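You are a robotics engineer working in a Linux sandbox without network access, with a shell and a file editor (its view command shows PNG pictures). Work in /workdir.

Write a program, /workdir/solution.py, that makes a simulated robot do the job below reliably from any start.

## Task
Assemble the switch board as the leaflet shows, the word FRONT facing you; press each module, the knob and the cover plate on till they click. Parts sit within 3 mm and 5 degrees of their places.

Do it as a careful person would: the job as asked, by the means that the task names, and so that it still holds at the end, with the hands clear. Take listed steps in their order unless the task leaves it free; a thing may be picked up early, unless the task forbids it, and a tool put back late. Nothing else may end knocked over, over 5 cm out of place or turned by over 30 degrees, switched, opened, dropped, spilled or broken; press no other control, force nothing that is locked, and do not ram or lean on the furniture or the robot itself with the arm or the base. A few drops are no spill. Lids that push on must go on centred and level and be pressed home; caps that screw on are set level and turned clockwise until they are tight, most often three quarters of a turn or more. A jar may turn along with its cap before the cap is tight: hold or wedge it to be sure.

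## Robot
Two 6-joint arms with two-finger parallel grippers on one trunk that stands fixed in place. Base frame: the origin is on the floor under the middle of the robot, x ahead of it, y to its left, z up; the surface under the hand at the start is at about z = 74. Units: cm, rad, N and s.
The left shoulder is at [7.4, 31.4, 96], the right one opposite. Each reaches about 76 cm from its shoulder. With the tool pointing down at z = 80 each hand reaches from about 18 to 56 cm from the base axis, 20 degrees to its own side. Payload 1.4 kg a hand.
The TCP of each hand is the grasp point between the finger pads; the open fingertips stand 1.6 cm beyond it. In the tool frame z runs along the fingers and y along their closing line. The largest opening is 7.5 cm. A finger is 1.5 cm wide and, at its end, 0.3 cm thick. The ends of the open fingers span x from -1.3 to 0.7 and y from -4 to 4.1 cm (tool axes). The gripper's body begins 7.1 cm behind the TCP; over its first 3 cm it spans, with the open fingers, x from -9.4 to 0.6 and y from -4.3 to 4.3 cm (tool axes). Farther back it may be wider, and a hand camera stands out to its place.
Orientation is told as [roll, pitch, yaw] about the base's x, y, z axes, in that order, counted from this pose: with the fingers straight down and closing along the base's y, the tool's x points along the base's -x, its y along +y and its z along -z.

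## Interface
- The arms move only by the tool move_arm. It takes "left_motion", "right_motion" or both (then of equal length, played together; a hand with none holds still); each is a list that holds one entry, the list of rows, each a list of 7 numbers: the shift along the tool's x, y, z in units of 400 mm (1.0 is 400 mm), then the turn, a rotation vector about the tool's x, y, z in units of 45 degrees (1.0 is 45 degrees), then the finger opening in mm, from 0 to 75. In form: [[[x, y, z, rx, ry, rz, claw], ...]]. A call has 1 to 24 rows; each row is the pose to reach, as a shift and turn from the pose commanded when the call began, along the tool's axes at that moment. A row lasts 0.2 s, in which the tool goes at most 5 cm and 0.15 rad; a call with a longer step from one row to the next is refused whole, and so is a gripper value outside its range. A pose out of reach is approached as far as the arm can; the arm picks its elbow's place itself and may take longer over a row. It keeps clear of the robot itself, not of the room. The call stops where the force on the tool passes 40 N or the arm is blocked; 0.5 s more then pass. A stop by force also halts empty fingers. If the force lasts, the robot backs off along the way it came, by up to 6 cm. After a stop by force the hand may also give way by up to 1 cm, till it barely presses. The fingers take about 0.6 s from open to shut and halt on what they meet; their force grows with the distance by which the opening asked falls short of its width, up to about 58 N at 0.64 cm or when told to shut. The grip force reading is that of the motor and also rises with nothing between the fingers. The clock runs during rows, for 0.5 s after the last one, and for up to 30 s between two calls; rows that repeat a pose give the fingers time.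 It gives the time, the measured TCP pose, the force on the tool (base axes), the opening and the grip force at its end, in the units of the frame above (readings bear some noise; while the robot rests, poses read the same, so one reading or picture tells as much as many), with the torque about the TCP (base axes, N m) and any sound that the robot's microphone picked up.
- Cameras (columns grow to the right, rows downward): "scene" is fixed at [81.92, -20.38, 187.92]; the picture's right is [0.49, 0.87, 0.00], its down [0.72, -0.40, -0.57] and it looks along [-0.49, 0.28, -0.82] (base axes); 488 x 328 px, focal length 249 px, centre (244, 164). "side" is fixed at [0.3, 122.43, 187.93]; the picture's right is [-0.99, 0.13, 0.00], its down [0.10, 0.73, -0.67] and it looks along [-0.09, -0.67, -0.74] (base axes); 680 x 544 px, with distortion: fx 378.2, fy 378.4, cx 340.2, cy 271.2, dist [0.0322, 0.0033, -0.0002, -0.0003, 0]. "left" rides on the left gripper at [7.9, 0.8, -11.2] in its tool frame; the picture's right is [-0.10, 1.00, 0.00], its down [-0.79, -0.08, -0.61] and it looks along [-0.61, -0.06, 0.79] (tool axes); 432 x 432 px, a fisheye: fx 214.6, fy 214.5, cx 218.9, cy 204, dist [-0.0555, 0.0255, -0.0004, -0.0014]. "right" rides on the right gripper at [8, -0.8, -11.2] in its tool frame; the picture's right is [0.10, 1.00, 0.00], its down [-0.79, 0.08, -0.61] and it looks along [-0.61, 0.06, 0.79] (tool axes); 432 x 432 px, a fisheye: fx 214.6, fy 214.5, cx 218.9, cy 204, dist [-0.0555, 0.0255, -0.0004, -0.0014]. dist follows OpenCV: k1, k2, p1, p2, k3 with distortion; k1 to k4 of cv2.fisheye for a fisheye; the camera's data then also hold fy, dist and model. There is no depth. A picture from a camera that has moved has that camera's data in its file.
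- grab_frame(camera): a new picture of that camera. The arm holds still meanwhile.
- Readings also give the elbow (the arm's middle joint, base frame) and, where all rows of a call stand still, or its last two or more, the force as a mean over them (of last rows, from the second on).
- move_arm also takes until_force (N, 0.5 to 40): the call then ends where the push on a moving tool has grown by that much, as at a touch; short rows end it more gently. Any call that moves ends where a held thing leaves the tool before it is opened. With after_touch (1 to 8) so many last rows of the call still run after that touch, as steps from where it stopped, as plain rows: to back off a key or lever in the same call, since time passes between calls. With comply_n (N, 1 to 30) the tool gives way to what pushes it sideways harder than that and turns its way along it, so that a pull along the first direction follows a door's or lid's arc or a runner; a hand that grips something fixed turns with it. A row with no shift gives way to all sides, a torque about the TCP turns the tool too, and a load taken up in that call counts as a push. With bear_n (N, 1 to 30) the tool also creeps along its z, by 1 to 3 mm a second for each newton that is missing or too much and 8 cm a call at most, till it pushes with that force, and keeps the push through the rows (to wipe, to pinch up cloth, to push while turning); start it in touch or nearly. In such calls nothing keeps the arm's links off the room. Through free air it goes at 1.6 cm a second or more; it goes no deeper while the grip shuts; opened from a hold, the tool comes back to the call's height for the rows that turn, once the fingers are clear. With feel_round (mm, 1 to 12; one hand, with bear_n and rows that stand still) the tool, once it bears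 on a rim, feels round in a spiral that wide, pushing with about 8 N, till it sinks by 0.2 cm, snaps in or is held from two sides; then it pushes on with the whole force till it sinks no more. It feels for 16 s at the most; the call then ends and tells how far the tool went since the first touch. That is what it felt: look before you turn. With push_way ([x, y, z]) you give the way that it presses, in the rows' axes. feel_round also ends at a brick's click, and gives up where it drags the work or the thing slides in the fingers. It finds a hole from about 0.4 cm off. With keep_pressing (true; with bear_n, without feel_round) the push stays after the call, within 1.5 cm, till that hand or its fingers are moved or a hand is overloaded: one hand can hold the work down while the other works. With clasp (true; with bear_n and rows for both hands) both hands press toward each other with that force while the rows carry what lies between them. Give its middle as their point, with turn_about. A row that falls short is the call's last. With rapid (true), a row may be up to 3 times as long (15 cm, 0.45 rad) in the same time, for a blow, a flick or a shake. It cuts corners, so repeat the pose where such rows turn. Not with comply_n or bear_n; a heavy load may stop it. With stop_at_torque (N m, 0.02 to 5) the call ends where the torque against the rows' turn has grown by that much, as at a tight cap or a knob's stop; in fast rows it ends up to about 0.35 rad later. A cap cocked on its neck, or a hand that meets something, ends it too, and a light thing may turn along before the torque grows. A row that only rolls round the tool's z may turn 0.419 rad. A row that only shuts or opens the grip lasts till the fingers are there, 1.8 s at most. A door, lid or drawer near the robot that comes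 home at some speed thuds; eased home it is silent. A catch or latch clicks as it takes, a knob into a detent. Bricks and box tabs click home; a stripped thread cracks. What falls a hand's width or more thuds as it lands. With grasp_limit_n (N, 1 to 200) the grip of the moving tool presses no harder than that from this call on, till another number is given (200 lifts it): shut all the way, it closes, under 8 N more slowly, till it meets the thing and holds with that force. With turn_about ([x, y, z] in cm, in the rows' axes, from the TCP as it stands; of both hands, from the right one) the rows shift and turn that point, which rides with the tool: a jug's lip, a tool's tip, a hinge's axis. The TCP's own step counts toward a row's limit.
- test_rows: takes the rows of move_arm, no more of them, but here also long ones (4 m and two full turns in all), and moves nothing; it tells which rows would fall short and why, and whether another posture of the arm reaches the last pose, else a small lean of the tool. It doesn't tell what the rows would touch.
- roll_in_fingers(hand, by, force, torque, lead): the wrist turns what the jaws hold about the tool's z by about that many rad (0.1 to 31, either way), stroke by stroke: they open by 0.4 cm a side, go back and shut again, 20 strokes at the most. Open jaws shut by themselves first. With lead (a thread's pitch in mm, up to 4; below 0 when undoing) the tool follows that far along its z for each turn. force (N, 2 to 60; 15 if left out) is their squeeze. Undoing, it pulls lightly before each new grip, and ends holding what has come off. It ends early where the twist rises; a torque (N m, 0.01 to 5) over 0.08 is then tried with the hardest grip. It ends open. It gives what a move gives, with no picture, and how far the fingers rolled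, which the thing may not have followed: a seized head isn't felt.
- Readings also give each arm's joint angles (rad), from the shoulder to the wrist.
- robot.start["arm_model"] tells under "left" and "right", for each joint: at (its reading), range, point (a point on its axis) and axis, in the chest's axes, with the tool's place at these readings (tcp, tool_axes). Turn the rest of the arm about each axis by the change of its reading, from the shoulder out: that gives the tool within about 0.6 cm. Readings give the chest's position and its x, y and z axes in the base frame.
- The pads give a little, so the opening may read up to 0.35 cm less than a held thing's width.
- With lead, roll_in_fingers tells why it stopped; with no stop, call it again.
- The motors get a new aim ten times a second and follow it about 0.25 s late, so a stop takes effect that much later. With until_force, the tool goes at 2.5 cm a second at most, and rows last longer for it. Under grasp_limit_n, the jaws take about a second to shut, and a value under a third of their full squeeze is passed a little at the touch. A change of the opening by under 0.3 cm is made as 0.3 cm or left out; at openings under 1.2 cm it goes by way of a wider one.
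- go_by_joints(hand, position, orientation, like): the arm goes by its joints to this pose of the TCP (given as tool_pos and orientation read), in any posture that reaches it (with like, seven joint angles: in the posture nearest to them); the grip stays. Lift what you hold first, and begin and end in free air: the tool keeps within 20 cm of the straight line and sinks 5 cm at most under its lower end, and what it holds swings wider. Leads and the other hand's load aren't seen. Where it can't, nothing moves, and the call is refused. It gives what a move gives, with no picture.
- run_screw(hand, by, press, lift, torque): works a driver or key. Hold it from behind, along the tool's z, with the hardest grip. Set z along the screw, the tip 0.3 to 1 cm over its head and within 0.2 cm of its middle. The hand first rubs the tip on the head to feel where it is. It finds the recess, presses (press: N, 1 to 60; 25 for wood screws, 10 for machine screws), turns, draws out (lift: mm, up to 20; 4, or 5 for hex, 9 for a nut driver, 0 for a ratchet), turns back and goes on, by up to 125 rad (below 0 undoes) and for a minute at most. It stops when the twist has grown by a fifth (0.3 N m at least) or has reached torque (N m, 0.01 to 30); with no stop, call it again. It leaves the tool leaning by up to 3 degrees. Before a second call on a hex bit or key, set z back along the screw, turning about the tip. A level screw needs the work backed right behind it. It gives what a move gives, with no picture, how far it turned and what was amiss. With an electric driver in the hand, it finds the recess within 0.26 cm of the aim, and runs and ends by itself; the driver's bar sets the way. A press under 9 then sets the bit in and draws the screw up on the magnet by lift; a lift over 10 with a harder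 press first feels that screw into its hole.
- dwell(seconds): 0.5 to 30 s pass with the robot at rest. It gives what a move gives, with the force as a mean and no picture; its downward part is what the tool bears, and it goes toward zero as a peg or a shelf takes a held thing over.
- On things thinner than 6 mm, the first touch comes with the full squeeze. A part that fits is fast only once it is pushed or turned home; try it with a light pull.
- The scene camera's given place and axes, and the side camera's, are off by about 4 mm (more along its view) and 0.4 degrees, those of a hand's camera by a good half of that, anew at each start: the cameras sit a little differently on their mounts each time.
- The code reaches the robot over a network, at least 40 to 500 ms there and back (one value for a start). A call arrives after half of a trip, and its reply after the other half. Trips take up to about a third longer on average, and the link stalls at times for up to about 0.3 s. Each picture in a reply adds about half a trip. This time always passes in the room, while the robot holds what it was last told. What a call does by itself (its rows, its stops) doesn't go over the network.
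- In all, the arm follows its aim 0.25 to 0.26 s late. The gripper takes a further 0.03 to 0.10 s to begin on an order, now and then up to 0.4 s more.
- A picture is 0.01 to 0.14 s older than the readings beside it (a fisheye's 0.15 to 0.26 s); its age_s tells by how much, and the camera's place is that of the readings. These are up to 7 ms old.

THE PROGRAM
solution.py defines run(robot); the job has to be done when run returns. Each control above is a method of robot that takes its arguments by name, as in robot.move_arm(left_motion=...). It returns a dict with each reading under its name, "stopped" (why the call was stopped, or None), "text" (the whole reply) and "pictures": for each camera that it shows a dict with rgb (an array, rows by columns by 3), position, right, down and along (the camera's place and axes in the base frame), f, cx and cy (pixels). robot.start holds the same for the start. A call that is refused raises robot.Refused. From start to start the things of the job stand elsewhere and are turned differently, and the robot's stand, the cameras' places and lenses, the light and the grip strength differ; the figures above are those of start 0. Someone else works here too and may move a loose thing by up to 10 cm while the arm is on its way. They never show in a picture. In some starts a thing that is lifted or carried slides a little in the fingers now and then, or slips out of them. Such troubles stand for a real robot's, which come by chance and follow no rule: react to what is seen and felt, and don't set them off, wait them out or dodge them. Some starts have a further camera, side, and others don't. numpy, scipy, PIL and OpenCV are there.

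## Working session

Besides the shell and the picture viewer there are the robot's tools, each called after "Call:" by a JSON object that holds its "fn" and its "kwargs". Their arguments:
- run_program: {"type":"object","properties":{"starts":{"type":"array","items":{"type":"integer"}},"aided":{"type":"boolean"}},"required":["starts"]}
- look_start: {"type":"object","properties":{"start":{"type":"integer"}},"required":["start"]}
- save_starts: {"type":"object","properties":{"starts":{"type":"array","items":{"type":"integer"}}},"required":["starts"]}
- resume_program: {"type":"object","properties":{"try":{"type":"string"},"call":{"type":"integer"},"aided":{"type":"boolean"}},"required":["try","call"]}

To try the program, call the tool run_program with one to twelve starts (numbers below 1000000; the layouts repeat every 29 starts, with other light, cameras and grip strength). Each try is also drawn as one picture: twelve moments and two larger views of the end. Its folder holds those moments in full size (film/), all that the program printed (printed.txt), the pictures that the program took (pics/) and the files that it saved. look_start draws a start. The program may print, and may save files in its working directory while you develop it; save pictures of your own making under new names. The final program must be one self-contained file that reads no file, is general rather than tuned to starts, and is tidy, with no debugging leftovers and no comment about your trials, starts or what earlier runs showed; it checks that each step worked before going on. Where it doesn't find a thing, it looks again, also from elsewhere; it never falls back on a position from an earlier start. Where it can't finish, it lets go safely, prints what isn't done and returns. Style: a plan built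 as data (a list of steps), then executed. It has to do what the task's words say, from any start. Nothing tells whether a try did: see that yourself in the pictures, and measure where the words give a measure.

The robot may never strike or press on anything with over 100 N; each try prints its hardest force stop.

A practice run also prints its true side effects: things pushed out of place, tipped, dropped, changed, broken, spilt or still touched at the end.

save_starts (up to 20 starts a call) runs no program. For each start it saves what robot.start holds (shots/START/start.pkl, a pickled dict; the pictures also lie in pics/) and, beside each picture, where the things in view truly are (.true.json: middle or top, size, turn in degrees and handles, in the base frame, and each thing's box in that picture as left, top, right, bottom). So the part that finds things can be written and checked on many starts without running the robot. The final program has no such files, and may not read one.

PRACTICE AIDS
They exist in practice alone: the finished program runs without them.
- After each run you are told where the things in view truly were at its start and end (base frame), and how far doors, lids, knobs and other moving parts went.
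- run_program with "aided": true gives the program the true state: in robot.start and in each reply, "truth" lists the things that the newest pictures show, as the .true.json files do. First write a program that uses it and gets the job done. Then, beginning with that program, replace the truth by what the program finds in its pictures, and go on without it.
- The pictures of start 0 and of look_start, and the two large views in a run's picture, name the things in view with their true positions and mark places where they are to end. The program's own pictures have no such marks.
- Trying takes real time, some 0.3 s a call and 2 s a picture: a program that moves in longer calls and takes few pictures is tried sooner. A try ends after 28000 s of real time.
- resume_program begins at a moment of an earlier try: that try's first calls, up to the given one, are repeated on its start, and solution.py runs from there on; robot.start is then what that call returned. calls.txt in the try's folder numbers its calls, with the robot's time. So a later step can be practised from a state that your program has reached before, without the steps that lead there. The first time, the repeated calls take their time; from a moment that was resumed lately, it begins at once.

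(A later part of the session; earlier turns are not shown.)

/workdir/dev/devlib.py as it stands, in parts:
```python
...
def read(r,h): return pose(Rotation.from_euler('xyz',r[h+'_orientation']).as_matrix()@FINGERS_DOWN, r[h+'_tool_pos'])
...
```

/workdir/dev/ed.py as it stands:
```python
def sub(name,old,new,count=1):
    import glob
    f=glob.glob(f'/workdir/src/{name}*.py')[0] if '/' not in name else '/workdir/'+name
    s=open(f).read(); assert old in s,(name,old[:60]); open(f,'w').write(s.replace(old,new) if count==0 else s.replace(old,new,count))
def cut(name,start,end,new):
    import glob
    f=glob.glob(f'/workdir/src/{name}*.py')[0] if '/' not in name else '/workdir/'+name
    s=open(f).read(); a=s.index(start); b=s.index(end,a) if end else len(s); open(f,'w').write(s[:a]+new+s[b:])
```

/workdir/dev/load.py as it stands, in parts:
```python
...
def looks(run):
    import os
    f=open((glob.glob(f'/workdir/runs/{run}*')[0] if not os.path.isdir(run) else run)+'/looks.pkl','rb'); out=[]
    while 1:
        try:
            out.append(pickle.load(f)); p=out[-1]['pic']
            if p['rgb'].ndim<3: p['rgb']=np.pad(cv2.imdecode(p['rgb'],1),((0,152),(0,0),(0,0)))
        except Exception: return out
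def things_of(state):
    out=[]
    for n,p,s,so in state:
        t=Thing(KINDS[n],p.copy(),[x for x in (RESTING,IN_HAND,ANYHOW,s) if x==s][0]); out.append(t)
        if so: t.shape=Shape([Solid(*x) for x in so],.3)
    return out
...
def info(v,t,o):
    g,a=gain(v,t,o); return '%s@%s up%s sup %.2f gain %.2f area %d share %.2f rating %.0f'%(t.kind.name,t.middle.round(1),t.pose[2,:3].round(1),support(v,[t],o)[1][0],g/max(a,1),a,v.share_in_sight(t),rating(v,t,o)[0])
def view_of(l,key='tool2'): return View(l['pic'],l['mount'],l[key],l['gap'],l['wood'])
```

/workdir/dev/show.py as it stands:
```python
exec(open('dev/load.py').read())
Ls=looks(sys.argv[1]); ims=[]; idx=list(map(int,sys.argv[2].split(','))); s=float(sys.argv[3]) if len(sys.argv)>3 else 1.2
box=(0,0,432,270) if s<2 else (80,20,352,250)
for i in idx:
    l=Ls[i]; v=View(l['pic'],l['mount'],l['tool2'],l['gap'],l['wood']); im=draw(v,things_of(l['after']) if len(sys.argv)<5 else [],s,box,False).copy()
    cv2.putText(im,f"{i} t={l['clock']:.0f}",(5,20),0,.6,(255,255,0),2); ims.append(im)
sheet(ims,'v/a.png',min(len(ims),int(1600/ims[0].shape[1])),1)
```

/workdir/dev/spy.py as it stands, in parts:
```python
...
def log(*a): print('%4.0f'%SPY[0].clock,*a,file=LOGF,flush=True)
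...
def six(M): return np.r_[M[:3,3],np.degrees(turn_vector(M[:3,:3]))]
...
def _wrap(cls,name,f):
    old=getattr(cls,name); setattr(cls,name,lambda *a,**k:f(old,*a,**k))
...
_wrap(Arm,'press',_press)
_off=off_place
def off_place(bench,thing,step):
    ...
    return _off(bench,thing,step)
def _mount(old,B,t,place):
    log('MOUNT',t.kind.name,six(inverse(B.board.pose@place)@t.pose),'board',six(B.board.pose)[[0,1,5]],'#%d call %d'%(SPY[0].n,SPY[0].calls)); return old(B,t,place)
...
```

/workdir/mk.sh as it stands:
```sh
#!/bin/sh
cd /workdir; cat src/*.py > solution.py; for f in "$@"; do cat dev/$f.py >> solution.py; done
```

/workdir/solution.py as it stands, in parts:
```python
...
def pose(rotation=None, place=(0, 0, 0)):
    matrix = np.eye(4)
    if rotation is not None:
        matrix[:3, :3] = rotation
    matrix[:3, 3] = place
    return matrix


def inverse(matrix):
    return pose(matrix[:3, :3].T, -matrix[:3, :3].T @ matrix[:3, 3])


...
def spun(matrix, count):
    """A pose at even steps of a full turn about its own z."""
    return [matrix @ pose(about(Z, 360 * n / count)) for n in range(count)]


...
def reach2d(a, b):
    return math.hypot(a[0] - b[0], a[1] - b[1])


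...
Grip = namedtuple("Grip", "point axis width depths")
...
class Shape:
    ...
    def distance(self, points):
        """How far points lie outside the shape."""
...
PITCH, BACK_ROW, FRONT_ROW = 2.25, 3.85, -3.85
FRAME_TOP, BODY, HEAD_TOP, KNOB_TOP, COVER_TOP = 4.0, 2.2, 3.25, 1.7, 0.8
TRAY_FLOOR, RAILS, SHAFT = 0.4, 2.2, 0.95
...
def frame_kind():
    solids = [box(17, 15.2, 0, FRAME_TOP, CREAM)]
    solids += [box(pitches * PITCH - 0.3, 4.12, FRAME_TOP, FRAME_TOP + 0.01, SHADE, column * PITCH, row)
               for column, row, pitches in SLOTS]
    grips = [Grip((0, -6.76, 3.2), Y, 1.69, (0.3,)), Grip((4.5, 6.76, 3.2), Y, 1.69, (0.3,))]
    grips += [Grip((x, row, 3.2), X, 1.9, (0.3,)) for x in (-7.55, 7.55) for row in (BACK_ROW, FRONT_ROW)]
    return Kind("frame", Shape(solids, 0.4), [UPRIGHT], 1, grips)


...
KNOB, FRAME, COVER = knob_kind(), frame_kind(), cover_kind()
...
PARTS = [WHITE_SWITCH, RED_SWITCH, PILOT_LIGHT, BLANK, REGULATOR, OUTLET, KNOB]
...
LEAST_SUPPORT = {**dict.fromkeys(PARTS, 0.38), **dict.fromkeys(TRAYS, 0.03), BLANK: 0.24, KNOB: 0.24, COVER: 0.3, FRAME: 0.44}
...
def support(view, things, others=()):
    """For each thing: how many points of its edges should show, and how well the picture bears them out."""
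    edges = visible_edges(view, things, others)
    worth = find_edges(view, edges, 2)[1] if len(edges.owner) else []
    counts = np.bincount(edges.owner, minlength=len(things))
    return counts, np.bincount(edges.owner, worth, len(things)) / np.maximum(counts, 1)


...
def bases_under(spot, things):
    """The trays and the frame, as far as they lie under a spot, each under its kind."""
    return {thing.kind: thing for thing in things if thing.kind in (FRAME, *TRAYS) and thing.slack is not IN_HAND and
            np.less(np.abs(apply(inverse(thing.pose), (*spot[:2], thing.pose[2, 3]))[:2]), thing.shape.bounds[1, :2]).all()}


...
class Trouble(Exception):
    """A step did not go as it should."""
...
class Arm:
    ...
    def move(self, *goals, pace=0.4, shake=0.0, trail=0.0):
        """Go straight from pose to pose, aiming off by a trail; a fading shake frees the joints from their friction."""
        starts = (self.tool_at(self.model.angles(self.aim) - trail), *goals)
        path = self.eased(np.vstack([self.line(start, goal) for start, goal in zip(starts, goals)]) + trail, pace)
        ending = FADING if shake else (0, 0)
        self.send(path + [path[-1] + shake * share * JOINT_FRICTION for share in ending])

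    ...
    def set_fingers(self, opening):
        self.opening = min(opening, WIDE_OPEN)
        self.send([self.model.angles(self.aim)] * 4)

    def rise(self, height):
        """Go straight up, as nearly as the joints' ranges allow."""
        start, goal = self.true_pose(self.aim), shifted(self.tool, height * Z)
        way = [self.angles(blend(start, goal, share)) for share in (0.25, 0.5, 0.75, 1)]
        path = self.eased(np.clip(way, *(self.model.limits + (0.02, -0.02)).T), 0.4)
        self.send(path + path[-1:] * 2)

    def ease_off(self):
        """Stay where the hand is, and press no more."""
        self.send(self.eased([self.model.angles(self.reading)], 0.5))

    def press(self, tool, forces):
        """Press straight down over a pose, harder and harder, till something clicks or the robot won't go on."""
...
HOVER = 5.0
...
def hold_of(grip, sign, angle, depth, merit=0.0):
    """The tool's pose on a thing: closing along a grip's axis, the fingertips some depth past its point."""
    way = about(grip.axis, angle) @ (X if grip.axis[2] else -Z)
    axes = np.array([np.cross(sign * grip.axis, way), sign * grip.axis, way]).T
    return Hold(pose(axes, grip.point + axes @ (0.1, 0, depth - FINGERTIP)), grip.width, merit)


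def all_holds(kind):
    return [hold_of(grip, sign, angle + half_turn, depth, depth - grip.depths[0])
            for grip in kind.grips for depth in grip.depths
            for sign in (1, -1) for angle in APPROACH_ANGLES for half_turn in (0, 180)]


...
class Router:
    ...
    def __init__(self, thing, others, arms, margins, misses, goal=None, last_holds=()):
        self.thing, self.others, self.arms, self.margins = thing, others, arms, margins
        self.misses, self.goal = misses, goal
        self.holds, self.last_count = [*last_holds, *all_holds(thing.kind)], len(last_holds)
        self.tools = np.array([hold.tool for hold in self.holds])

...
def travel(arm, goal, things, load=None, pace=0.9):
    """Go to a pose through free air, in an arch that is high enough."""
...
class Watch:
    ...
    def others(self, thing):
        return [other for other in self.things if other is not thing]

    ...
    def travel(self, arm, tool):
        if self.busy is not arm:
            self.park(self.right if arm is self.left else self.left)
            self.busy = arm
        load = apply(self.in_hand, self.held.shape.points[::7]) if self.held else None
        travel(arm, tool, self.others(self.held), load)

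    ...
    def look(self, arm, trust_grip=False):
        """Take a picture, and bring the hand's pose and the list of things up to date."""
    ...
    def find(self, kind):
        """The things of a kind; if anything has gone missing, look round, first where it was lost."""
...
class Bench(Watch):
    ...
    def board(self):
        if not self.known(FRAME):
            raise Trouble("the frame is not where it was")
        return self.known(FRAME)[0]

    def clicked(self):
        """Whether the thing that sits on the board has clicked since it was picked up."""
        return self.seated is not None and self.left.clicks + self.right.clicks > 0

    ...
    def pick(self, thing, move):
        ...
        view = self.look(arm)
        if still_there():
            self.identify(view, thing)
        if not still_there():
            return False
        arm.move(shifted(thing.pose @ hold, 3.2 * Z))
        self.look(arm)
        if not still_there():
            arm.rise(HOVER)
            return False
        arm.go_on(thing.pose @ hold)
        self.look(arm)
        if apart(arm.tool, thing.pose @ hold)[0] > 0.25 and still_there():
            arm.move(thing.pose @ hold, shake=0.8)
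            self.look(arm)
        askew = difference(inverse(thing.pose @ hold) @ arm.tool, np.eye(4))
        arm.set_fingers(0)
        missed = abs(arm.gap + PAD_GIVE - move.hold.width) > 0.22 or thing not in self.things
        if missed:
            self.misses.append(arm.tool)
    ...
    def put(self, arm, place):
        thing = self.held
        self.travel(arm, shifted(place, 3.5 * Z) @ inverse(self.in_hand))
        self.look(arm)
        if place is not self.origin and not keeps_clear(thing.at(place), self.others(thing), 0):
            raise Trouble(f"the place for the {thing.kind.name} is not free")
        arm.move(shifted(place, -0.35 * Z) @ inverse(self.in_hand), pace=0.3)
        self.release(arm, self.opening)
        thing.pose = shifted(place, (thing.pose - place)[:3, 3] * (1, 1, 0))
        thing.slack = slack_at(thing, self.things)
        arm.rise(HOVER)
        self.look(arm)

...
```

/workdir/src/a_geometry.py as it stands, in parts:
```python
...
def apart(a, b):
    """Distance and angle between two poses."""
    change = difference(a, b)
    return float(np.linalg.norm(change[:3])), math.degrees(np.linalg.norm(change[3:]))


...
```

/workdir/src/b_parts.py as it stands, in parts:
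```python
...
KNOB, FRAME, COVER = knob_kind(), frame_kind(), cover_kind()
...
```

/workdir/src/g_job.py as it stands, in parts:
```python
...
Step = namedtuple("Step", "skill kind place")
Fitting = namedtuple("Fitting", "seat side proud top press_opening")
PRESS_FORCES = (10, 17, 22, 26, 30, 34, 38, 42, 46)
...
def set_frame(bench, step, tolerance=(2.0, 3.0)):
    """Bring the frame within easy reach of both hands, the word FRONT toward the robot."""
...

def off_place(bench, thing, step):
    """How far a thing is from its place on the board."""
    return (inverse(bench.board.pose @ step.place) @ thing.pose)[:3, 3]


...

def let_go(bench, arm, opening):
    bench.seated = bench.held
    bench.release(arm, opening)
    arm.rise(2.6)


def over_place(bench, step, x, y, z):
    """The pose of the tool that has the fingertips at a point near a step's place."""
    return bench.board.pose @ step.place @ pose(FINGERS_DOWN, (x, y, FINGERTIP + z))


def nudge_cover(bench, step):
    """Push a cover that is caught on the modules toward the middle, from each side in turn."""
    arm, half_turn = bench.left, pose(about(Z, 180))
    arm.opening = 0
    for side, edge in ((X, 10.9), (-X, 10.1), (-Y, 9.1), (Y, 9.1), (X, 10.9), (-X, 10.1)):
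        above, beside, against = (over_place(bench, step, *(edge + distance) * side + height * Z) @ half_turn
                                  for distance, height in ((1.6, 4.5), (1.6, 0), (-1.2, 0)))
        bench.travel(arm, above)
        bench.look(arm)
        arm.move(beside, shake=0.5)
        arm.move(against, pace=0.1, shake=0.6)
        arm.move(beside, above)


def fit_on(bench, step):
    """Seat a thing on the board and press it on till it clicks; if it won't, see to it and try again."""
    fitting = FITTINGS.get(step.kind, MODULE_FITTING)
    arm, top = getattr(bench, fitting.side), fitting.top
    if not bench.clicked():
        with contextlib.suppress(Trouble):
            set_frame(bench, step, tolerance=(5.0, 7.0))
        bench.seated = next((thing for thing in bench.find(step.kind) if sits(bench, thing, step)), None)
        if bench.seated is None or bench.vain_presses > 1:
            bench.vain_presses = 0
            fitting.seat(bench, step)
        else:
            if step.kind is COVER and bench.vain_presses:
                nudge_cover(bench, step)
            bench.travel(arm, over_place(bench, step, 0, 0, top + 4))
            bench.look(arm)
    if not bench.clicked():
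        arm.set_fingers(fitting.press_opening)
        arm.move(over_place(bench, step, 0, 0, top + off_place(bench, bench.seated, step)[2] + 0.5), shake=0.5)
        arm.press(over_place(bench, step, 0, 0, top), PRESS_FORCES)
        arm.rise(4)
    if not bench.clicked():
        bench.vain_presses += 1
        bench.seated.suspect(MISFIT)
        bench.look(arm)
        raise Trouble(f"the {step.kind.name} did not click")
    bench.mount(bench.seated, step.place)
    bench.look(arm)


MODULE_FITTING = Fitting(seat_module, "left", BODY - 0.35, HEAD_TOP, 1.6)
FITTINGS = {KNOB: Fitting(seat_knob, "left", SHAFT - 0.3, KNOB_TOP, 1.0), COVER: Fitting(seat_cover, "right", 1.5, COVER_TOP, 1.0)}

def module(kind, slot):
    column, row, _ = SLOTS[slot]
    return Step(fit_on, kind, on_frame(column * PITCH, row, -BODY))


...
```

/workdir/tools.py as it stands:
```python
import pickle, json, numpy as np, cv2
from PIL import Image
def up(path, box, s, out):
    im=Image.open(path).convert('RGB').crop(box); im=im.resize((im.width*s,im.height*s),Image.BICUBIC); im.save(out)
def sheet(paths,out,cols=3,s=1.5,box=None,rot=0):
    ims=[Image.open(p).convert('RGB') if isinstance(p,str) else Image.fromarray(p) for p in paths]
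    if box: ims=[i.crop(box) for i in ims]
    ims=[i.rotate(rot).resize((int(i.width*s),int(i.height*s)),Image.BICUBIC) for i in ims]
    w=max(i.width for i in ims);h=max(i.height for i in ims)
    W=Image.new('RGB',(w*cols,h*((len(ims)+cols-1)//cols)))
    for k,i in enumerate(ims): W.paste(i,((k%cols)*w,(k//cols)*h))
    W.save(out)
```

```bash
cd /workdir && python3 dev/show.py 042_start226 132,133,134,138,139,144,146,147,148,150,156,157 1.2 raw; cat dev/load.py
```

```text
import glob
for f in sorted(glob.glob('/workdir/src/*.py'))+['/workdir/dev/devlib.py']: exec(compile(open(f).read(),f,'exec'))
import sys; sys.path.insert(0,'/workdir')
from tools import sheet
KINDS={k.name:k for k in NAMES.values()}
def looks(run):
    import os
    f=open((glob.glob(f'/workdir/runs/{run}*')[0] if not os.path.isdir(run) else run)+'/looks.pkl','rb'); out=[]
    while 1:
        try:
            out.append(pickle.load(f)); p=out[-1]['pic']
            if p['rgb'].ndim<3: p['rgb']=np.pad(cv2.imdecode(p['rgb'],1),((0,152),(0,0),(0,0)))
        except Exception: return out
def things_of(state):
    out=[]
    for n,p,s,so in state:
        t=Thing(KINDS[n],p.copy(),[x for x in (RESTING,IN_HAND,ANYHOW,s) if x==s][0]); out.append(t)
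        if so: t.shape=Shape([Solid(*x) for x in so],.3)
    return out
def six(M): return np.r_[M[:3,3],np.degrees(turn_vector(M[:3,:3]))]
def info(v,t,o):
    g,a=gain(v,t,o); return '%s@%s up%s sup %.2f gain %.2f area %d share %.2f rating %.0f'%(t.kind.name,t.middle.round(1),t.pose[2,:3].round(1),support(v,[t],o)[1][0],g/max(a,1),a,v.share_in_sight(t),rating(v,t,o)[0])
def view_of(l,key='tool2'): return View(l['pic'],l['mount'],l[key],l['gap'],l['wood'])
```

View /workdir/v/a.png

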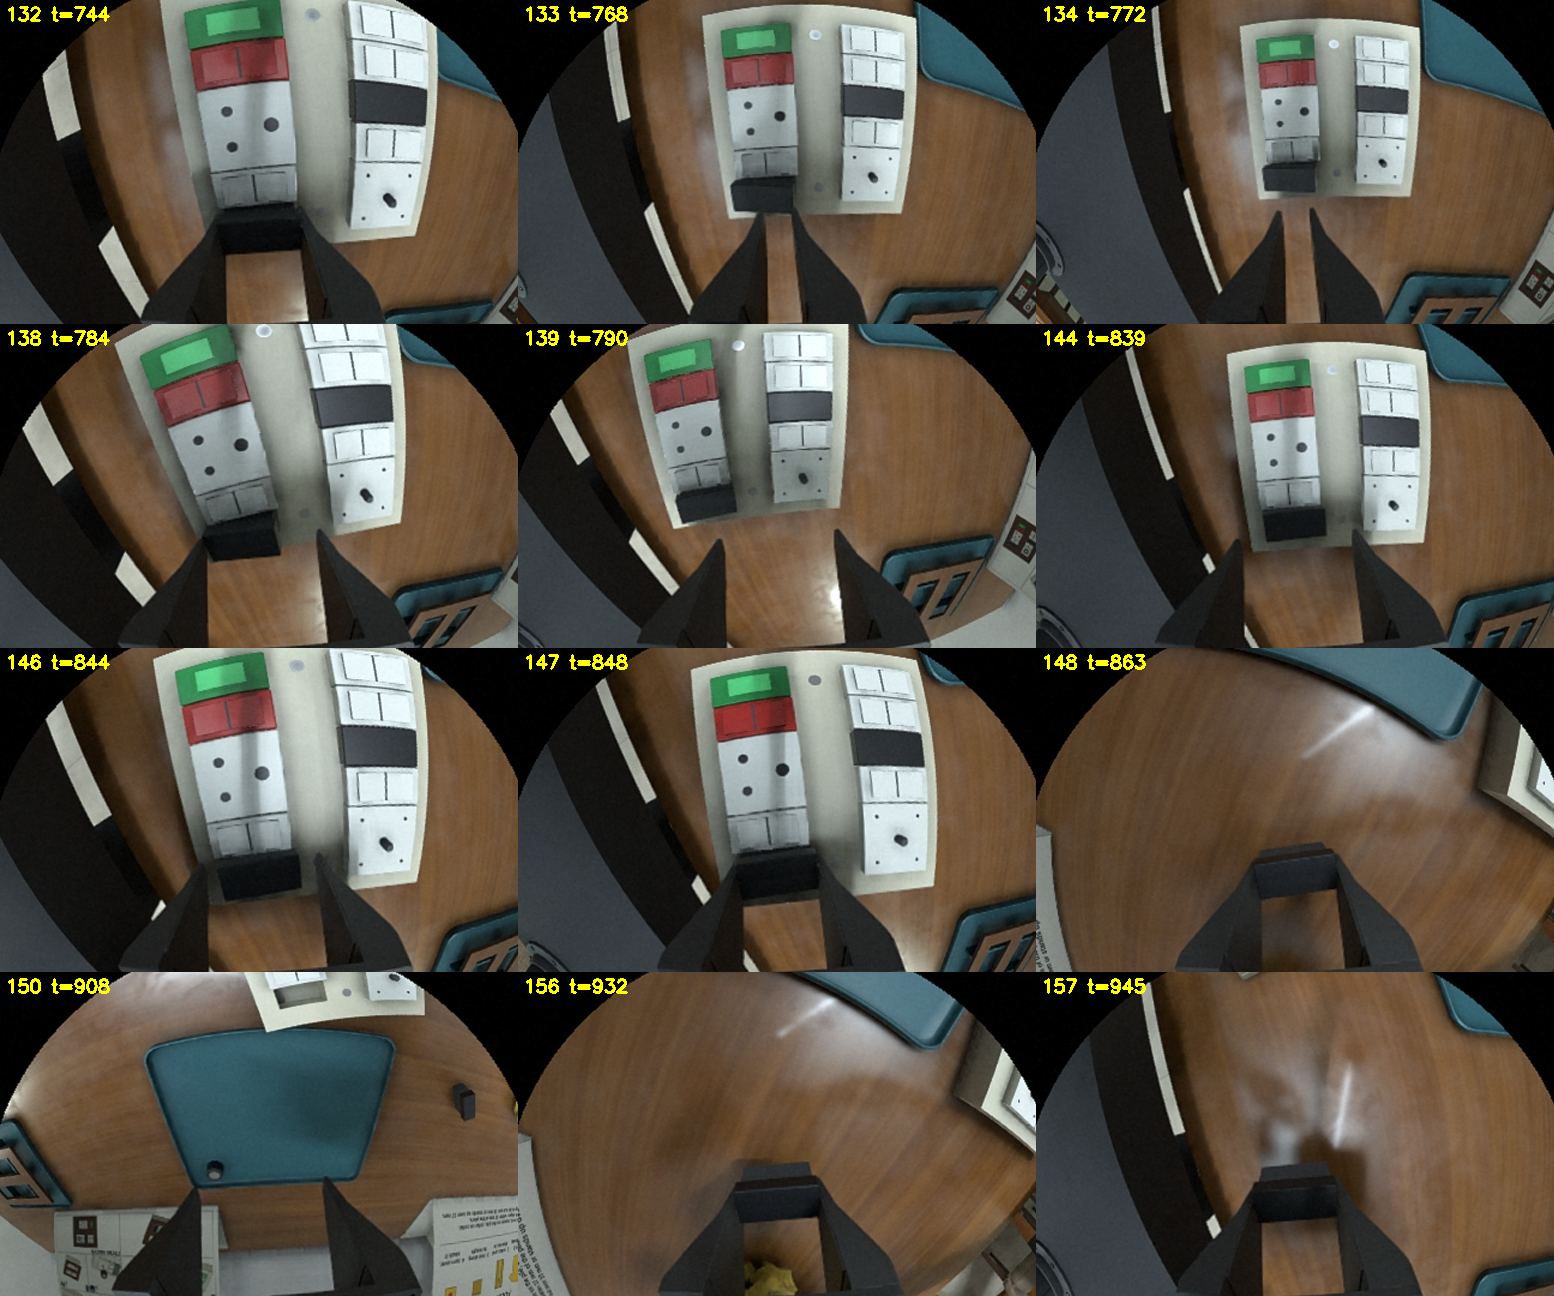

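```bash
cd /workdir && sed -n '408,432p' runs/042_start226/calls.txt; cat > dev/x7.py <<'E'

def run(robot):
    r=robot.grab_frame(camera='left'); T=r['truth']; f=[t for t in T if 'frame' in t['name']][0]
    print('tool',r['left_tool_pos'],r['left_finger_gap'])
    for t in T:
        if 'blank' in t['name'] or 'frame' in t['name']: print({k:v for k,v in t.items() if k not in ('box','size','handles')})
E
./mk.sh x7
```

```text
408 730.6 s grab_frame
409 732.2 s move_arm
410 732.3 s grab_frame
411 737.9 s move_arm
412 743.3 s move_arm
413 744.3 s move_arm
414 744.4 s grab_frame
415 745.5 s move_arm
416 747.1 s move_arm
417 748.9 s move_arm
418 750.6 s move_arm
419 753.6 s move_arm
420 755.2 s move_arm
421 756.8 s move_arm
422 758.2 s move_arm
423 759.6 s move_arm
424 761.0 s move_arm
425 762.4 s move_arm
426 763.8 s move_arm
427 764.8 s move_arm
428 766.1 s move_arm
429 768.1 s move_arm
430 768.2 s grab_frame
431 771.9 s move_arm
432 772.0 s grab_frame
```

Call:
{"fn": "resume_program", "kwargs": {"try": "042_start226", "call": 416, "aided": true}}

```text
start 226: the program crashed; ended at 747 s after 1 calls; force stops 0; side effects: none; picture: runs/043_start226/film.png
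truly, at the start (base frame, cm): switch board frame middle [51.9, -0.6, 76.0], turned -89.0 degrees; white switch module middle [53.2, 26.8, 76.1], turned -91.0 degrees; white switch module middle [43.9, 34.0, 75.5], turned -59.0 degrees; black blank module middle [44.9, 20.9, 76.0], turned -91.0 degrees; white switch module middle [53.0, 14.8, 76.1], turned -91.0 degrees; fan regulator module middle [59.3, 34.2, 76.5], turned 176.0 degrees; green pilot light module middle [44.8, 14.9, 76.0], turned -91.0 degrees; red switch module middle [53.1, 20.8, 76.1], turned -91.0 degrees; three-pin outlet module middle [61.4, 24.8, 76.0], turned 38.0 degrees; white switch module middle [45.0, 26.9, 76.1], turned -91.0 degrees; black blank module middle [53.3, 32.8, 76.0], turned -91.0 degrees; round fan knob middle [61.2, 14.6, 75.2], turned -91.0 degrees; brown cover plate middle [52.4, -29.5, 76.6], turned -99.0 degrees; yellow t-shirt middle [40.4, 71.7, 76.8], its own corners (two of the hem, then the upper outer ends) [[38.1, 66.6, 74.1], [32.6, 76.8, 74.2], [32.2, 76.1, 74.2], [45.1, 69.3, 74.1]], the middle of its top edge [46.2, 76.5, 74.5], 19% lying open; cover tray middle [52.4, -29.5, 75.1], turned -99.0 degrees; module tray middle [53.1, 23.8, 74.7], turned -91.0 degrees
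truly, at the end (base frame, cm): switch board frame middle [31.7, 7.0, 76.0], turned -89.0 degrees; white switch module middle [35.5, 10.5, 77.6], turned 91.0 degrees; white switch module middle [27.9, 3.5, 77.5], turned 91.0 degrees; black blank module middle [35.5, 8.2, 77.5], turned -89.0 degrees; white switch module middle [35.6, 6.0, 77.6], turned 92.0 degrees; fan regulator module middle [35.7, 2.6, 78.0], turned 91.0 degrees; green pilot light module middle [27.7, 12.5, 77.4], turned -89.0 degrees; red switch module middle [27.8, 10.3, 77.5], turned 91.0 degrees; three-pin outlet module middle [27.9, 6.9, 77.5], turned -89.0 degrees; white switch module middle [35.4, 12.7, 77.6], turned 91.0 degrees; black blank module middle [27.9, 1.3, 78.9], turned -89.0 degrees; round fan knob middle [61.2, 14.6, 75.2], turned -91.0 degrees; brown cover plate middle [52.4, -29.5, 76.6], turned -99.0 degrees; module tray middle [53.1, 23.8, 74.7], turned -91.0 degrees; cover tray middle [52.4, -29.5, 75.1], turned -99.0 degrees
Traceback (most recent call last):
  File "solution.py", line 1735, in run
    print('tool',r['left_tool_pos'],r['left_finger_gap'])
                 ~^^^^^^^^^^^^^^^^^
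KeyError: 'left_tool_pos'
```

```bash
cd /workdir && ls runs/042_start226; sed -i "s/^    print('tool'.*/    print('tool',robot.start['left_tool_pos'],robot.start['left_orientation'],robot.start['left_finger_gap'],robot.start['left_ft_force'])/" dev/x7.py && ./mk.sh x7
```

```text
calls.txt
film
film.png
log.txt
looks.pkl
pics
printed.txt
solution.py
```

Call:
{"fn": "resume_program", "kwargs": {"try": "042_start226", "call": 419, "aided": true}}

```text
start 226: the program ran to its end; ended at 754 s after 1 calls; force stops 0; side effects: sb black9 is still touched; picture: runs/044_start226/film.png
truly, at the start (base frame, cm): switch board frame middle [51.9, -0.6, 76.0], turned -89.0 degrees; white switch module middle [53.2, 26.8, 76.1], turned -91.0 degrees; white switch module middle [43.9, 34.0, 75.5], turned -59.0 degrees; black blank module middle [44.9, 20.9, 76.0], turned -91.0 degrees; white switch module middle [53.0, 14.8, 76.1], turned -91.0 degrees; fan regulator module middle [59.3, 34.2, 76.5], turned 176.0 degrees; green pilot light module middle [44.8, 14.9, 76.0], turned -91.0 degrees; red switch module middle [53.1, 20.8, 76.1], turned -91.0 degrees; three-pin outlet module middle [61.4, 24.8, 76.0], turned 38.0 degrees; white switch module middle [45.0, 26.9, 76.1], turned -91.0 degrees; black blank module middle [53.3, 32.8, 76.0], turned -91.0 degrees; round fan knob middle [61.2, 14.6, 75.2], turned -91.0 degrees; brown cover plate middle [52.4, -29.5, 76.6], turned -99.0 degrees; yellow t-shirt middle [40.4, 71.7, 76.8], its own corners (two of the hem, then the upper outer ends) [[38.1, 66.6, 74.1], [32.6, 76.8, 74.2], [32.2, 76.1, 74.2], [45.1, 69.3, 74.1]], the middle of its top edge [46.2, 76.5, 74.5], 19% lying open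; cover tray middle [52.4, -29.5, 75.1], turned -99.0 degrees; module tray middle [53.1, 23.8, 74.7], turned -91.0 degrees
truly, at the end (base frame, cm): switch board frame middle [31.2, 6.9, 76.0], turned -91.0 degrees; white switch module middle [35.1, 10.3, 77.6], turned 89.0 degrees; white switch module middle [27.2, 3.6, 77.5], turned 89.0 degrees; black blank module middle [35.0, 8.0, 77.5], turned -91.0 degrees; white switch module middle [35.1, 5.8, 77.6], turned 90.0 degrees; fan regulator module middle [35.0, 2.4, 78.0], turned 89.0 degrees; green pilot light module middle [27.4, 12.6, 77.4], turned -91.0 degrees; red switch module middle [27.4, 10.4, 77.5], turned 89.0 degrees; three-pin outlet module middle [27.3, 7.0, 77.5], turned -91.0 degrees; white switch module middle [35.1, 12.5, 77.6], turned 89.0 degrees; black blank module middle [27.1, 1.4, 79.0], turned -91.0 degrees; round fan knob middle [61.2, 14.6, 75.2], turned -91.0 degrees; brown cover plate middle [52.4, -29.5, 76.6], turned -99.0 degrees; module tray middle [53.1, 23.8, 74.7], turned -91.0 degrees; cover tray middle [52.4, -29.5, 75.1], turned -99.0 degrees
tool [28.68, 0.88, 82.69] [0.033, 0.037, -1.611] 1.61 [-0.6, 1.6, 1.0]
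{'name': 'switch board frame', 'centre': [31.2, 6.9, 76.0], 'yaw': -91.0, 'tilt': 0, 'foot_top_z': [74.0, 78.0]}
{'name': 'black blank module', 'centre': [35.0, 8.0, 77.5], 'yaw': -91.0, 'tilt': 0, 'foot_top_z': [75.8, 79.1]}
{'name': 'black blank module', 'centre': [27.1, 1.4, 79.0], 'yaw': -91.0, 'tilt': 12, 'foot_top_z': [76.9, 81.1]}
```

Call:
{"fn": "resume_program", "kwargs": {"try": "042_start226", "call": 417, "aided": true}}

```text
start 226: the program ran to its end; ended at 749 s after 1 calls; force stops 0; side effects: none; picture: runs/045_start226/film.png
truly, at the start (base frame, cm): switch board frame middle [51.9, -0.6, 76.0], turned -89.0 degrees; white switch module middle [53.2, 26.8, 76.1], turned -91.0 degrees; white switch module middle [43.9, 34.0, 75.5], turned -59.0 degrees; black blank module middle [44.9, 20.9, 76.0], turned -91.0 degrees; white switch module middle [53.0, 14.8, 76.1], turned -91.0 degrees; fan regulator module middle [59.3, 34.2, 76.5], turned 176.0 degrees; green pilot light module middle [44.8, 14.9, 76.0], turned -91.0 degrees; red switch module middle [53.1, 20.8, 76.1], turned -91.0 degrees; three-pin outlet module middle [61.4, 24.8, 76.0], turned 38.0 degrees; white switch module middle [45.0, 26.9, 76.1], turned -91.0 degrees; black blank module middle [53.3, 32.8, 76.0], turned -91.0 degrees; round fan knob middle [61.2, 14.6, 75.2], turned -91.0 degrees; brown cover plate middle [52.4, -29.5, 76.6], turned -99.0 degrees; yellow t-shirt middle [40.4, 71.7, 76.8], its own corners (two of the hem, then the upper outer ends) [[38.1, 66.6, 74.1], [32.6, 76.8, 74.2], [32.2, 76.1, 74.2], [45.1, 69.3, 74.1]], the middle of its top edge [46.2, 76.5, 74.5], 19% lying open; cover tray middle [52.4, -29.5, 75.1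], turned -99.0 degrees; module tray middle [53.1, 23.8, 74.7], turned -91.0 degrees
truly, at the end (base frame, cm): switch board frame middle [31.7, 7.0, 76.0], turned -89.0 degrees; white switch module middle [35.5, 10.5, 77.6], turned 91.0 degrees; white switch module middle [27.9, 3.5, 77.5], turned 91.0 degrees; black blank module middle [35.5, 8.2, 77.5], turned -89.0 degrees; white switch module middle [35.6, 6.0, 77.6], turned 92.0 degrees; fan regulator module middle [35.7, 2.6, 78.0], turned 91.0 degrees; green pilot light module middle [27.7, 12.5, 77.4], turned -89.0 degrees; red switch module middle [27.8, 10.3, 77.5], turned 91.0 degrees; three-pin outlet module middle [27.9, 6.9, 77.5], turned -89.0 degrees; white switch module middle [35.4, 12.7, 77.6], turned 91.0 degrees; black blank module middle [27.9, 1.3, 78.9], turned -89.0 degrees; round fan knob middle [61.2, 14.6, 75.2], turned -91.0 degrees; brown cover plate middle [52.4, -29.5, 76.6], turned -99.0 degrees; module tray middle [53.1, 23.8, 74.7], turned -91.0 degrees; cover tray middle [52.4, -29.5, 75.1], turned -99.0 degrees
tool [28.44, 1.09, 82.69] [0.029, 0.042, -1.622] 5.7 [0.1, 0.5, -0.7]
{'name': 'switch board frame', 'centre': [31.7, 7.0, 76.0], 'yaw': -89.0, 'tilt': 0, 'foot_top_z': [74.0, 78.0]}
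{'name': 'black blank module', 'centre': [35.5, 8.2, 77.5], 'yaw': -89.0, 'tilt': 0, 'foot_top_z': [75.8, 79.1]}
{'name': 'black blank module', 'centre': [27.9, 1.3, 78.9], 'yaw': -89.0, 'tilt': 6, 'foot_top_z': [77.1, 80.8]}
```

```bash
cd /workdir && python3 - <<'E'
exec(open('dev/load.py').read())
np.set_printoptions(suppress=True,precision=2)
Ls=looks('042_start226')
for i in (130,131,132,133): l=Ls[i]; print(i,l['reading'][:3,3],l['tool2'][:3,3])
E
```

```text
130 [28.53  0.7  82.47] [27.93  1.17 82.52]
131 [28.5   0.53 82.09] [27.89  0.98 82.15]
132 [28.51  0.96 80.52] [27.92  1.4  80.72]
133 [28.46  1.19 85.29] [27.93  1.65 85.43]
```

```bash
cd /workdir && python3 - <<'E'
exec(open('dev/load.py').read())
np.set_printoptions(suppress=True,precision=2)
Ls=looks('042_start226')
for i in (129,132,133,134,135,138,139,144,145,146,147):
    l=Ls[i]; v=view_of(l); T=things_of(l['after']); B=[t for t in T if t.kind is FRAME]
    if B: print(i,info(v,B[0],[t for t in T if t is not B[0]]),apart(l['tool'],l['tool2']))
E
awk '$1>=395 && $1<=415' runs/042_start230/log.txt | cut -c1-200;  awk '$1>=1130 && $1<=1316' runs/042_start224/log.txt | cut -c1-160
```

```text
129 frame@[31.6  7.1 77.1] up[ 0. -0.  1.] sup 0.78 gain 3.28 area 27864 share 0.98 rating 80802 (0.11243996980857585, 0.47351903681105734)
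132 frame@[31.8  6.9 77.1] up[ 0. -0.  1.] sup 0.80 gain 3.23 area 37024 share 0.84 rating 107376 (0.06808527356127766, 0.2708233498176741)
133 frame@[31.1  6.9 77.1] up[ 0. -0.  1.] sup 0.78 gain 3.23 area 26802 share 0.98 rating 75894 (0.09759061050566242, 0.4711204575801981)
134 frame@[31.1  6.9 77.1] up[ 0. -0.  1.] sup 0.74 gain 3.17 area 19737 share 1.00 rating 52609 (0.039194362811348284, 0.021158648369840657)
135 frame@[31.2  6.9 77.1] up[ 0. -0.  1.] sup 0.68 gain 3.08 area 26118 share 0.88 rating 62908 (0.21293168379561184, 0.29375714463846614)
138 frame@[31.1  6.9 77.1] up[ 0. -0.  1.] sup 0.70 gain 3.15 area 34336 share 0.86 rating 86398 (0.09447899992699822, 0.1688265887513419)
139 frame@[29.6  6.  77.1] up[0. 0. 1.] sup 0.61 gain 3.00 area 25749 share 0.92 rating 54690 (0.02969944668463104, 0.1184852807190019)
144 frame@[29.5  6.1 77.1] up[0. 0. 1.] sup 0.71 gain 3.11 area 25002 share 0.99 rating 63050 (0.15751323292466582, 0.07665460988576818)
145 frame@[29.5  6.1 77.1] up[0. 0. 1.] sup 0.73 gain 3.13 area 28665 share 0.98 rating 74218 (0.05262263316714847, 0.0977553734464928)
146 frame@[29.5  6.1 77.1] up[0. 0. 1.] sup 0.76 gain 3.20 area 36672 share 0.88 rating 101078 (0.0866840422271444, 0.13038464957853912)
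147 frame@[29.5  6.1 77.1] up[0. 0. 1.] sup 0.32 gain 2.75 area 29079 share 0.96 rating 33339 (0.03394256648425142, 0.2013633099950423)
 397    off#75 [-0.07 -0.04  1.48  0.26  0.28 -0.02]
 403    off#75 [-0.06 -0.05  1.45  0.27  0.35 -0.  ]
 410    call 232 stopped in row 4 (left hand): the force on the tool passed its limit at 40 N (the readings are from after the stop); the commanded pose is now the measured one ['heard: snap', 'stoppe
 410 TROUBLE the left arm was stopped short
 412 press 1 3 [-0.05  0.07 -0.57 -0.26 -0.24  0.05]
 414 MOUNT white switch [-0.06 -0.05  1.45  0.27  0.35 -0.  ] board [ 30.24   6.47 -89.73] #76 call 234
 414 pick? fan regulator [61.2 19.2 76.6] up [-0.  0.  1.] left tilt -31 w 4.44 open 6.6 merit 12.3 [32.21 30.  ] #77 call 235
1152    off#209 [-0.   0.   0.6  0.   0.   0. ]
1166    call 644 stopped in row 4 (right hand): the arm was blocked (hand on something outside); the commanded pose is now the measured one ['stopped in row 4 (
1166 TROUBLE the right arm was stopped short
1168 press 0 7 [ 0.1   0.15 -0.57 -0.25  0.18 -0.05]
1170 TROUBLE the cover did not click
1170 RECOVER #211 call 647
1172    off#211 [ 0.01  0.11  1.03 -0.41  0.69 -0.26]
1296    off#218 [ 0.14 -0.08  0.04  1.24 -0.13  0.72]
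1304    call 696 None ['heard: snap'] [0.7, 0.6, 21.9]
1306 press 1 3 [-0.04  0.01  0.47 -0.1  -0.22  0.03]
1308 MOUNT cover [ 0.14 -0.08  0.04  1.24 -0.13  0.72] board [ 30.78   5.33 -88.91] #219 call 698
1316 END cpu 69
```

```bash
cd /workdir && cp -r src /tmp/src_ctx8 && cat dev/ed.py && python3 - <<'E'
exec(open('/workdir/dev/ed.py').read())
sub('b_','''    grips = [Grip((0, -6.76, 3.2), Y, 1.69, (0.3,)), Grip((4.5, 6.76, 3.2), Y, 1.69, (0.3,))]
''','''    grips = [Grip((0, -6.76, 3.2), Y, 1.69, (0.3,)), Grip((4.5, 6.76, 3.2), Y, 1.69, (0.3,)),
             Grip((0, FRONT_ROW, FRAME_TOP + 0.5), Y, 4.5, (0.3,))]
''')
sub('e_','''def all_holds(kind):
    return [hold_of(grip, sign, angle + half_turn, depth, depth - grip.depths[0])
            for grip in kind.grips for depth in grip.depths
''','''def all_holds(thing):
    """The holds on those of its kind's grips that a thing has; one of the frame's is a module that it gets later."""
    return [hold_of(grip, sign, angle + half_turn, depth, depth - grip.depths[0])
            for grip in thing.kind.grips if thing.shape.distance(np.array(grip.point)) < 0 for depth in grip.depths
''')
sub('e_','all_holds(thing.kind)]','all_holds(thing)]')
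sub('f1','''        arm.rise(HOVER)
        self.look(arm)
        return True
''','''        board = bases_under(thing.middle, self.things).get(FRAME)
        arm.rise(HOVER)
        view = self.look(arm)
        if board and support(view, [board], self.others(board))[1][0] < LEAST_SUPPORT[FRAME]:
            self.set_down(arm, self.origin)
            raise Trouble(f"the board comes up with the {thing.kind.name}")
        return True
''')
sub('f1','''            raise Trouble(f"the place for the {thing.kind.name} is not free")
        arm.move(''','''            raise Trouble(f"the place for the {thing.kind.name} is not free")
        self.set_down(arm, place)

    def set_down(self, arm, place):
        thing = self.held
        arm.move(''')
sub('g_','namedtuple("Fitting", "seat side proud top press_opening")','namedtuple("Fitting", "seat mend side proud top press_opening")')
cut('g_','def off_place','def let_go','''def sits(bench, thing, step, play=1.0):
    """Whether a thing has sunk far enough into its place to be pressed home."""
    off = (inverse(bench.board.pose @ step.place) @ thing.pose)[:3, 3]
    askew = min(apart(place, bench.board.pose @ step.place)[1] for place in spun(thing.pose, thing.kind.symmetry))
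    return askew < 12 * play and np.abs(off[:2]).max() < 0.5 * play and off[2] < FITTINGS[step.kind].proud + 0.3 * (play - 1)


''')
sub('g_','    arm.rise(2.6)\n','    arm.rise(4)\n')
sub('g_','def nudge_cover','''def straighten(bench, step):
    """Close the fingers round a part that leans in its place, and shake it down."""
    arm, height = bench.left, FITTINGS[step.kind].top + FITTINGS[step.kind].proud - 1.5
    arm.opening = opening = step.kind.grips[0].width + 2
    bench.travel(arm, over_place(bench, step, 0, 0, height + HOVER))
    bench.look(arm)
    arm.move(over_place(bench, step, 0, 0, height), shake=0.5)
    arm.set_fingers(0)
    arm.move(over_place(bench, step, 0, 0, height - 0.5), shake=0.8)
    arm.ease_off()
    arm.set_fingers(opening)
    arm.rise(4)


def nudge_cover''')
cut('g_','def fit_on','    if not bench.clicked():\n        bench.vain','''def fit_on(bench, step):
    """Seat a thing on the board and press it on till it clicks; if it won't, see to it and try again."""
    fitting = FITTINGS[step.kind]
    arm, top = getattr(bench, fitting.side), fitting.top
    if not bench.clicked():
        with contextlib.suppress(Trouble):
            set_frame(bench, step, tolerance=(5.0, 7.0))
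        play = 2.6 if bench.vain_presses else 1.0
        bench.seated = next((thing for thing in bench.find(step.kind) if sits(bench, thing, step, play)), None)
        if bench.seated is None or bench.vain_presses > 1:
            bench.vain_presses = 0
            fitting.seat(bench, step)
        else:
            fitting.mend(bench, step)
            bench.travel(arm, over_place(bench, step, 0, 0, top + 4))
            bench.look(arm)
    if not bench.clicked():
        arm.set_fingers(fitting.press_opening)
        arm.move(over_place(bench, step, 0, 0, top + fitting.proud + 0.25), shake=0.5)
        arm.press(over_place(bench, step, 0, 0, top), PRESS_FORCES)
        arm.rise(4)
''')
cut('g_','MODULE_FITTING = ','\n\ndef module','''FITTINGS = {**dict.fromkeys(PARTS, Fitting(seat_module, straighten, "left", BODY - 0.35, HEAD_TOP, 1.6)),
            KNOB: Fitting(seat_knob, straighten, "left", SHAFT - 0.3, KNOB_TOP, 1.0),
            COVER: Fitting(seat_cover, nudge_cover, "right", 1.5, COVER_TOP, 1.0)}
''')
E
python3 - <<'E'
import re
s=open('/workdir/dev/spy.py').read()
a=s.index('_off=off_place'); b=s.index('def _mount')
s=s[:a]+'''_sits=sits
def sits(bench,thing,step,play=1.0):
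    r=_sits(bench,thing,step,play)
    if reach2d(thing.middle,bench.board.middle)<11: log('   off#%d'%(SPY[0].n-1),six(inverse(bench.board.pose@step.place)@thing.pose),r)
    return r
'''+s[b:]
open('/workdir/dev/spy.py','w').write(s)
E
cat > dev/x8.py <<'E'

_co8=carry_out
FIRST=[1]
def carry_out(B,s):
    if FIRST: B.vain_presses=FIRST.pop()
    return _co8(B,s)
def _lk8(old,B,arm,trust_grip=False):
    v=old(B,arm,trust_grip); tr=SPY[0].truth
    if tr: log('#%d'%(SPY[0].n-1),[(t['name'][:7],t['centre'],t['yaw'],t['tilt']) for t in tr if 'frame' in t['name'] or (t.get('tilt') or t['centre'][2]>78.1) and 'module' in t['name']])
    return v
_wrap(Watch,'look',_lk8)
E
echo "042_start226 133 10-10 0:0:-9" > dev/which; ./mk.sh spy resume x3 x8; sed -n '/^def sits/,/^def over_place/p' src/g_job.py; python3 -c "exec(open('solution.py').read().split('import pickle,time')[0])"
```

```text
def sub(name,old,new,count=1):
    import glob
    f=glob.glob(f'/workdir/src/{name}*.py')[0] if '/' not in name else '/workdir/'+name
    s=open(f).read(); assert old in s,(name,old[:60]); open(f,'w').write(s.replace(old,new) if count==0 else s.replace(old,new,count))
def cut(name,start,end,new):
    import glob
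    f=glob.glob(f'/workdir/src/{name}*.py')[0] if '/' not in name else '/workdir/'+name
    s=open(f).read(); a=s.index(start); b=s.index(end,a) if end else len(s); open(f,'w').write(s[:a]+new+s[b:])
def sits(bench, thing, step, play=1.0):
    """Whether a thing has sunk far enough into its place to be pressed home."""
    off = (inverse(bench.board.pose @ step.place) @ thing.pose)[:3, 3]
    askew = min(apart(place, bench.board.pose @ step.place)[1] for place in spun(thing.pose, thing.kind.symmetry))
    return askew < 12 * play and np.abs(off[:2]).max() < 0.5 * play and off[2] < FITTINGS[step.kind].proud + 0.3 * (play - 1)


def let_go(bench, arm, opening):
    bench.seated = bench.held
    bench.release(arm, opening)
    arm.rise(4)


def over_place(bench, step, x, y, z):
```

Call:
{"fn": "resume_program", "kwargs": {"try": "042_start226", "call": 430, "aided": true}}

```text
start 226: the program ran to its end; ended at 810 s after 22 calls; force stops 1, the hardest at 40 N; side effects: none; picture: runs/046_start226/film.png
truly, at the start (base frame, cm): switch board frame middle [51.9, -0.6, 76.0], turned -89.0 degrees; white switch module middle [53.2, 26.8, 76.1], turned -91.0 degrees; white switch module middle [43.9, 34.0, 75.5], turned -59.0 degrees; black blank module middle [44.9, 20.9, 76.0], turned -91.0 degrees; white switch module middle [53.0, 14.8, 76.1], turned -91.0 degrees; fan regulator module middle [59.3, 34.2, 76.5], turned 176.0 degrees; green pilot light module middle [44.8, 14.9, 76.0], turned -91.0 degrees; red switch module middle [53.1, 20.8, 76.1], turned -91.0 degrees; three-pin outlet module middle [61.4, 24.8, 76.0], turned 38.0 degrees; white switch module middle [45.0, 26.9, 76.1], turned -91.0 degrees; black blank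 module middle [53.3, 32.8, 76.0], turned -91.0 degrees; round fan knob middle [61.2, 14.6, 75.2], turned -91.0 degrees; brown cover plate middle [52.4, -29.5, 76.6], turned -99.0 degrees; yellow t-shirt middle [40.4, 71.7, 76.8], its own corners (two of the hem, then the upper outer ends) [[38.1, 66.6, 74.1], [32.6, 76.8, 74.2], [32.2, 76.1, 74.2], [45.1, 69.3, 74.1]], the middle of its top edge [46.2, 76.5, 74.5], 19% lying open; cover tray middle [52.4, -29.5, 75.1], turned -99.0 degrees; module tray middle [53.1, 23.8, 74.7], turned -91.0 degrees
truly, at the end (base frame, cm): switch board frame middle [31.4, 7.0, 76.0], turned -90.0 degrees; white switch module middle [35.2, 10.4, 77.6], turned 90.0 degrees; white switch module middle [27.5, 3.6, 77.5], turned 90.0 degrees; black blank module middle [35.2, 8.1, 77.5], turned -90.0 degrees; white switch module middle [35.3, 5.9, 77.6], turned 91.0 degrees; fan regulator module middle [35.2, 2.5, 78.0], turned 90.0 degrees; green pilot light module middle [27.5, 12.6, 77.4], turned -90.0 degrees; red switch module middle [27.5, 10.4, 77.5], turned 90.0 degrees; three-pin outlet module middle [27.5, 7.0, 77.5], turned -90.0 degrees; white switch module middle [35.2, 12.6, 77.6], turned 90.0 degrees; black blank module middle [27.5, 1.4, 77.4], turned -90.0 degrees; round fan knob middle [61.2, 14.6, 75.2], turned -91.0 degrees; brown cover plate middle [52.4, -29.5, 76.6], turned -99.0 degrees; cover tray middle [52.4, -29.5, 75.1], turned -99.0 degrees; yellow t-shirt middle [40.4, 71.7, 76.8], its own corners (two of the hem, then the upper outer ends) [[38.1, 66.6, 74.1], [32.6, 76.8, 74.2], [32.2, 76.1, 74.2], [45.1, 69.3, 74.1]], the middle of its top edge [46.2, 76.5, 74.5], 19% lying open; module tray middle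 [53.1, 23.8, 74.7], turned -91.0 degrees
```

```bash
cd /workdir && cut -c1-200 runs/046_start226/log.txt; echo "042_start226 174 11-12 0:0:-9" > dev/which; sed -i 's/^FIRST=\[1\]/FIRST=[]/' dev/x8.py; ./mk.sh spy resume x3 x8; grep -n "^53[5-9]\|^54[01]" runs/042_start226/calls.txt
```

```text
   0    off#-1 [ 0.05  0.79  1.5   0.87 -0.08 -0.41] True
 771 #0 [('switch ', [31.2, 7.0, 76.0], -91.0, 0), ('black b', [27.1, 1.4, 78.8], -91.0, 11)]
 785 #1 [('switch ', [31.4, 7.0, 76.0], -90.0, 0), ('black b', [27.4, 1.4, 78.8], -90.0, 11)]
 797    call 17 None ['heard: snap'] [1.6, -0.5, 23.6]
 799 press 1 4 [-0.05  0.18 -0.46 -0.14 -0.29  0.1 ]
 801 MOUNT blank [-0.06  0.24  1.4   1.   -4.81 -0.88] board [ 31.38   6.91 -90.9 ] #2 call 19
 801 #2 [('switch ', [31.4, 7.0, 76.0], -90.0, 0)]
 801 RESULT None
535:535 1022.6 s move_arm
536:536 1024.0 s move_arm
537:537 1025.9 s move_arm
538:538 1027.9 s move_arm
539:539 1028.0 s grab_frame
540:540 1060.4 s move_arm
541:541 1060.5 s grab_frame
```

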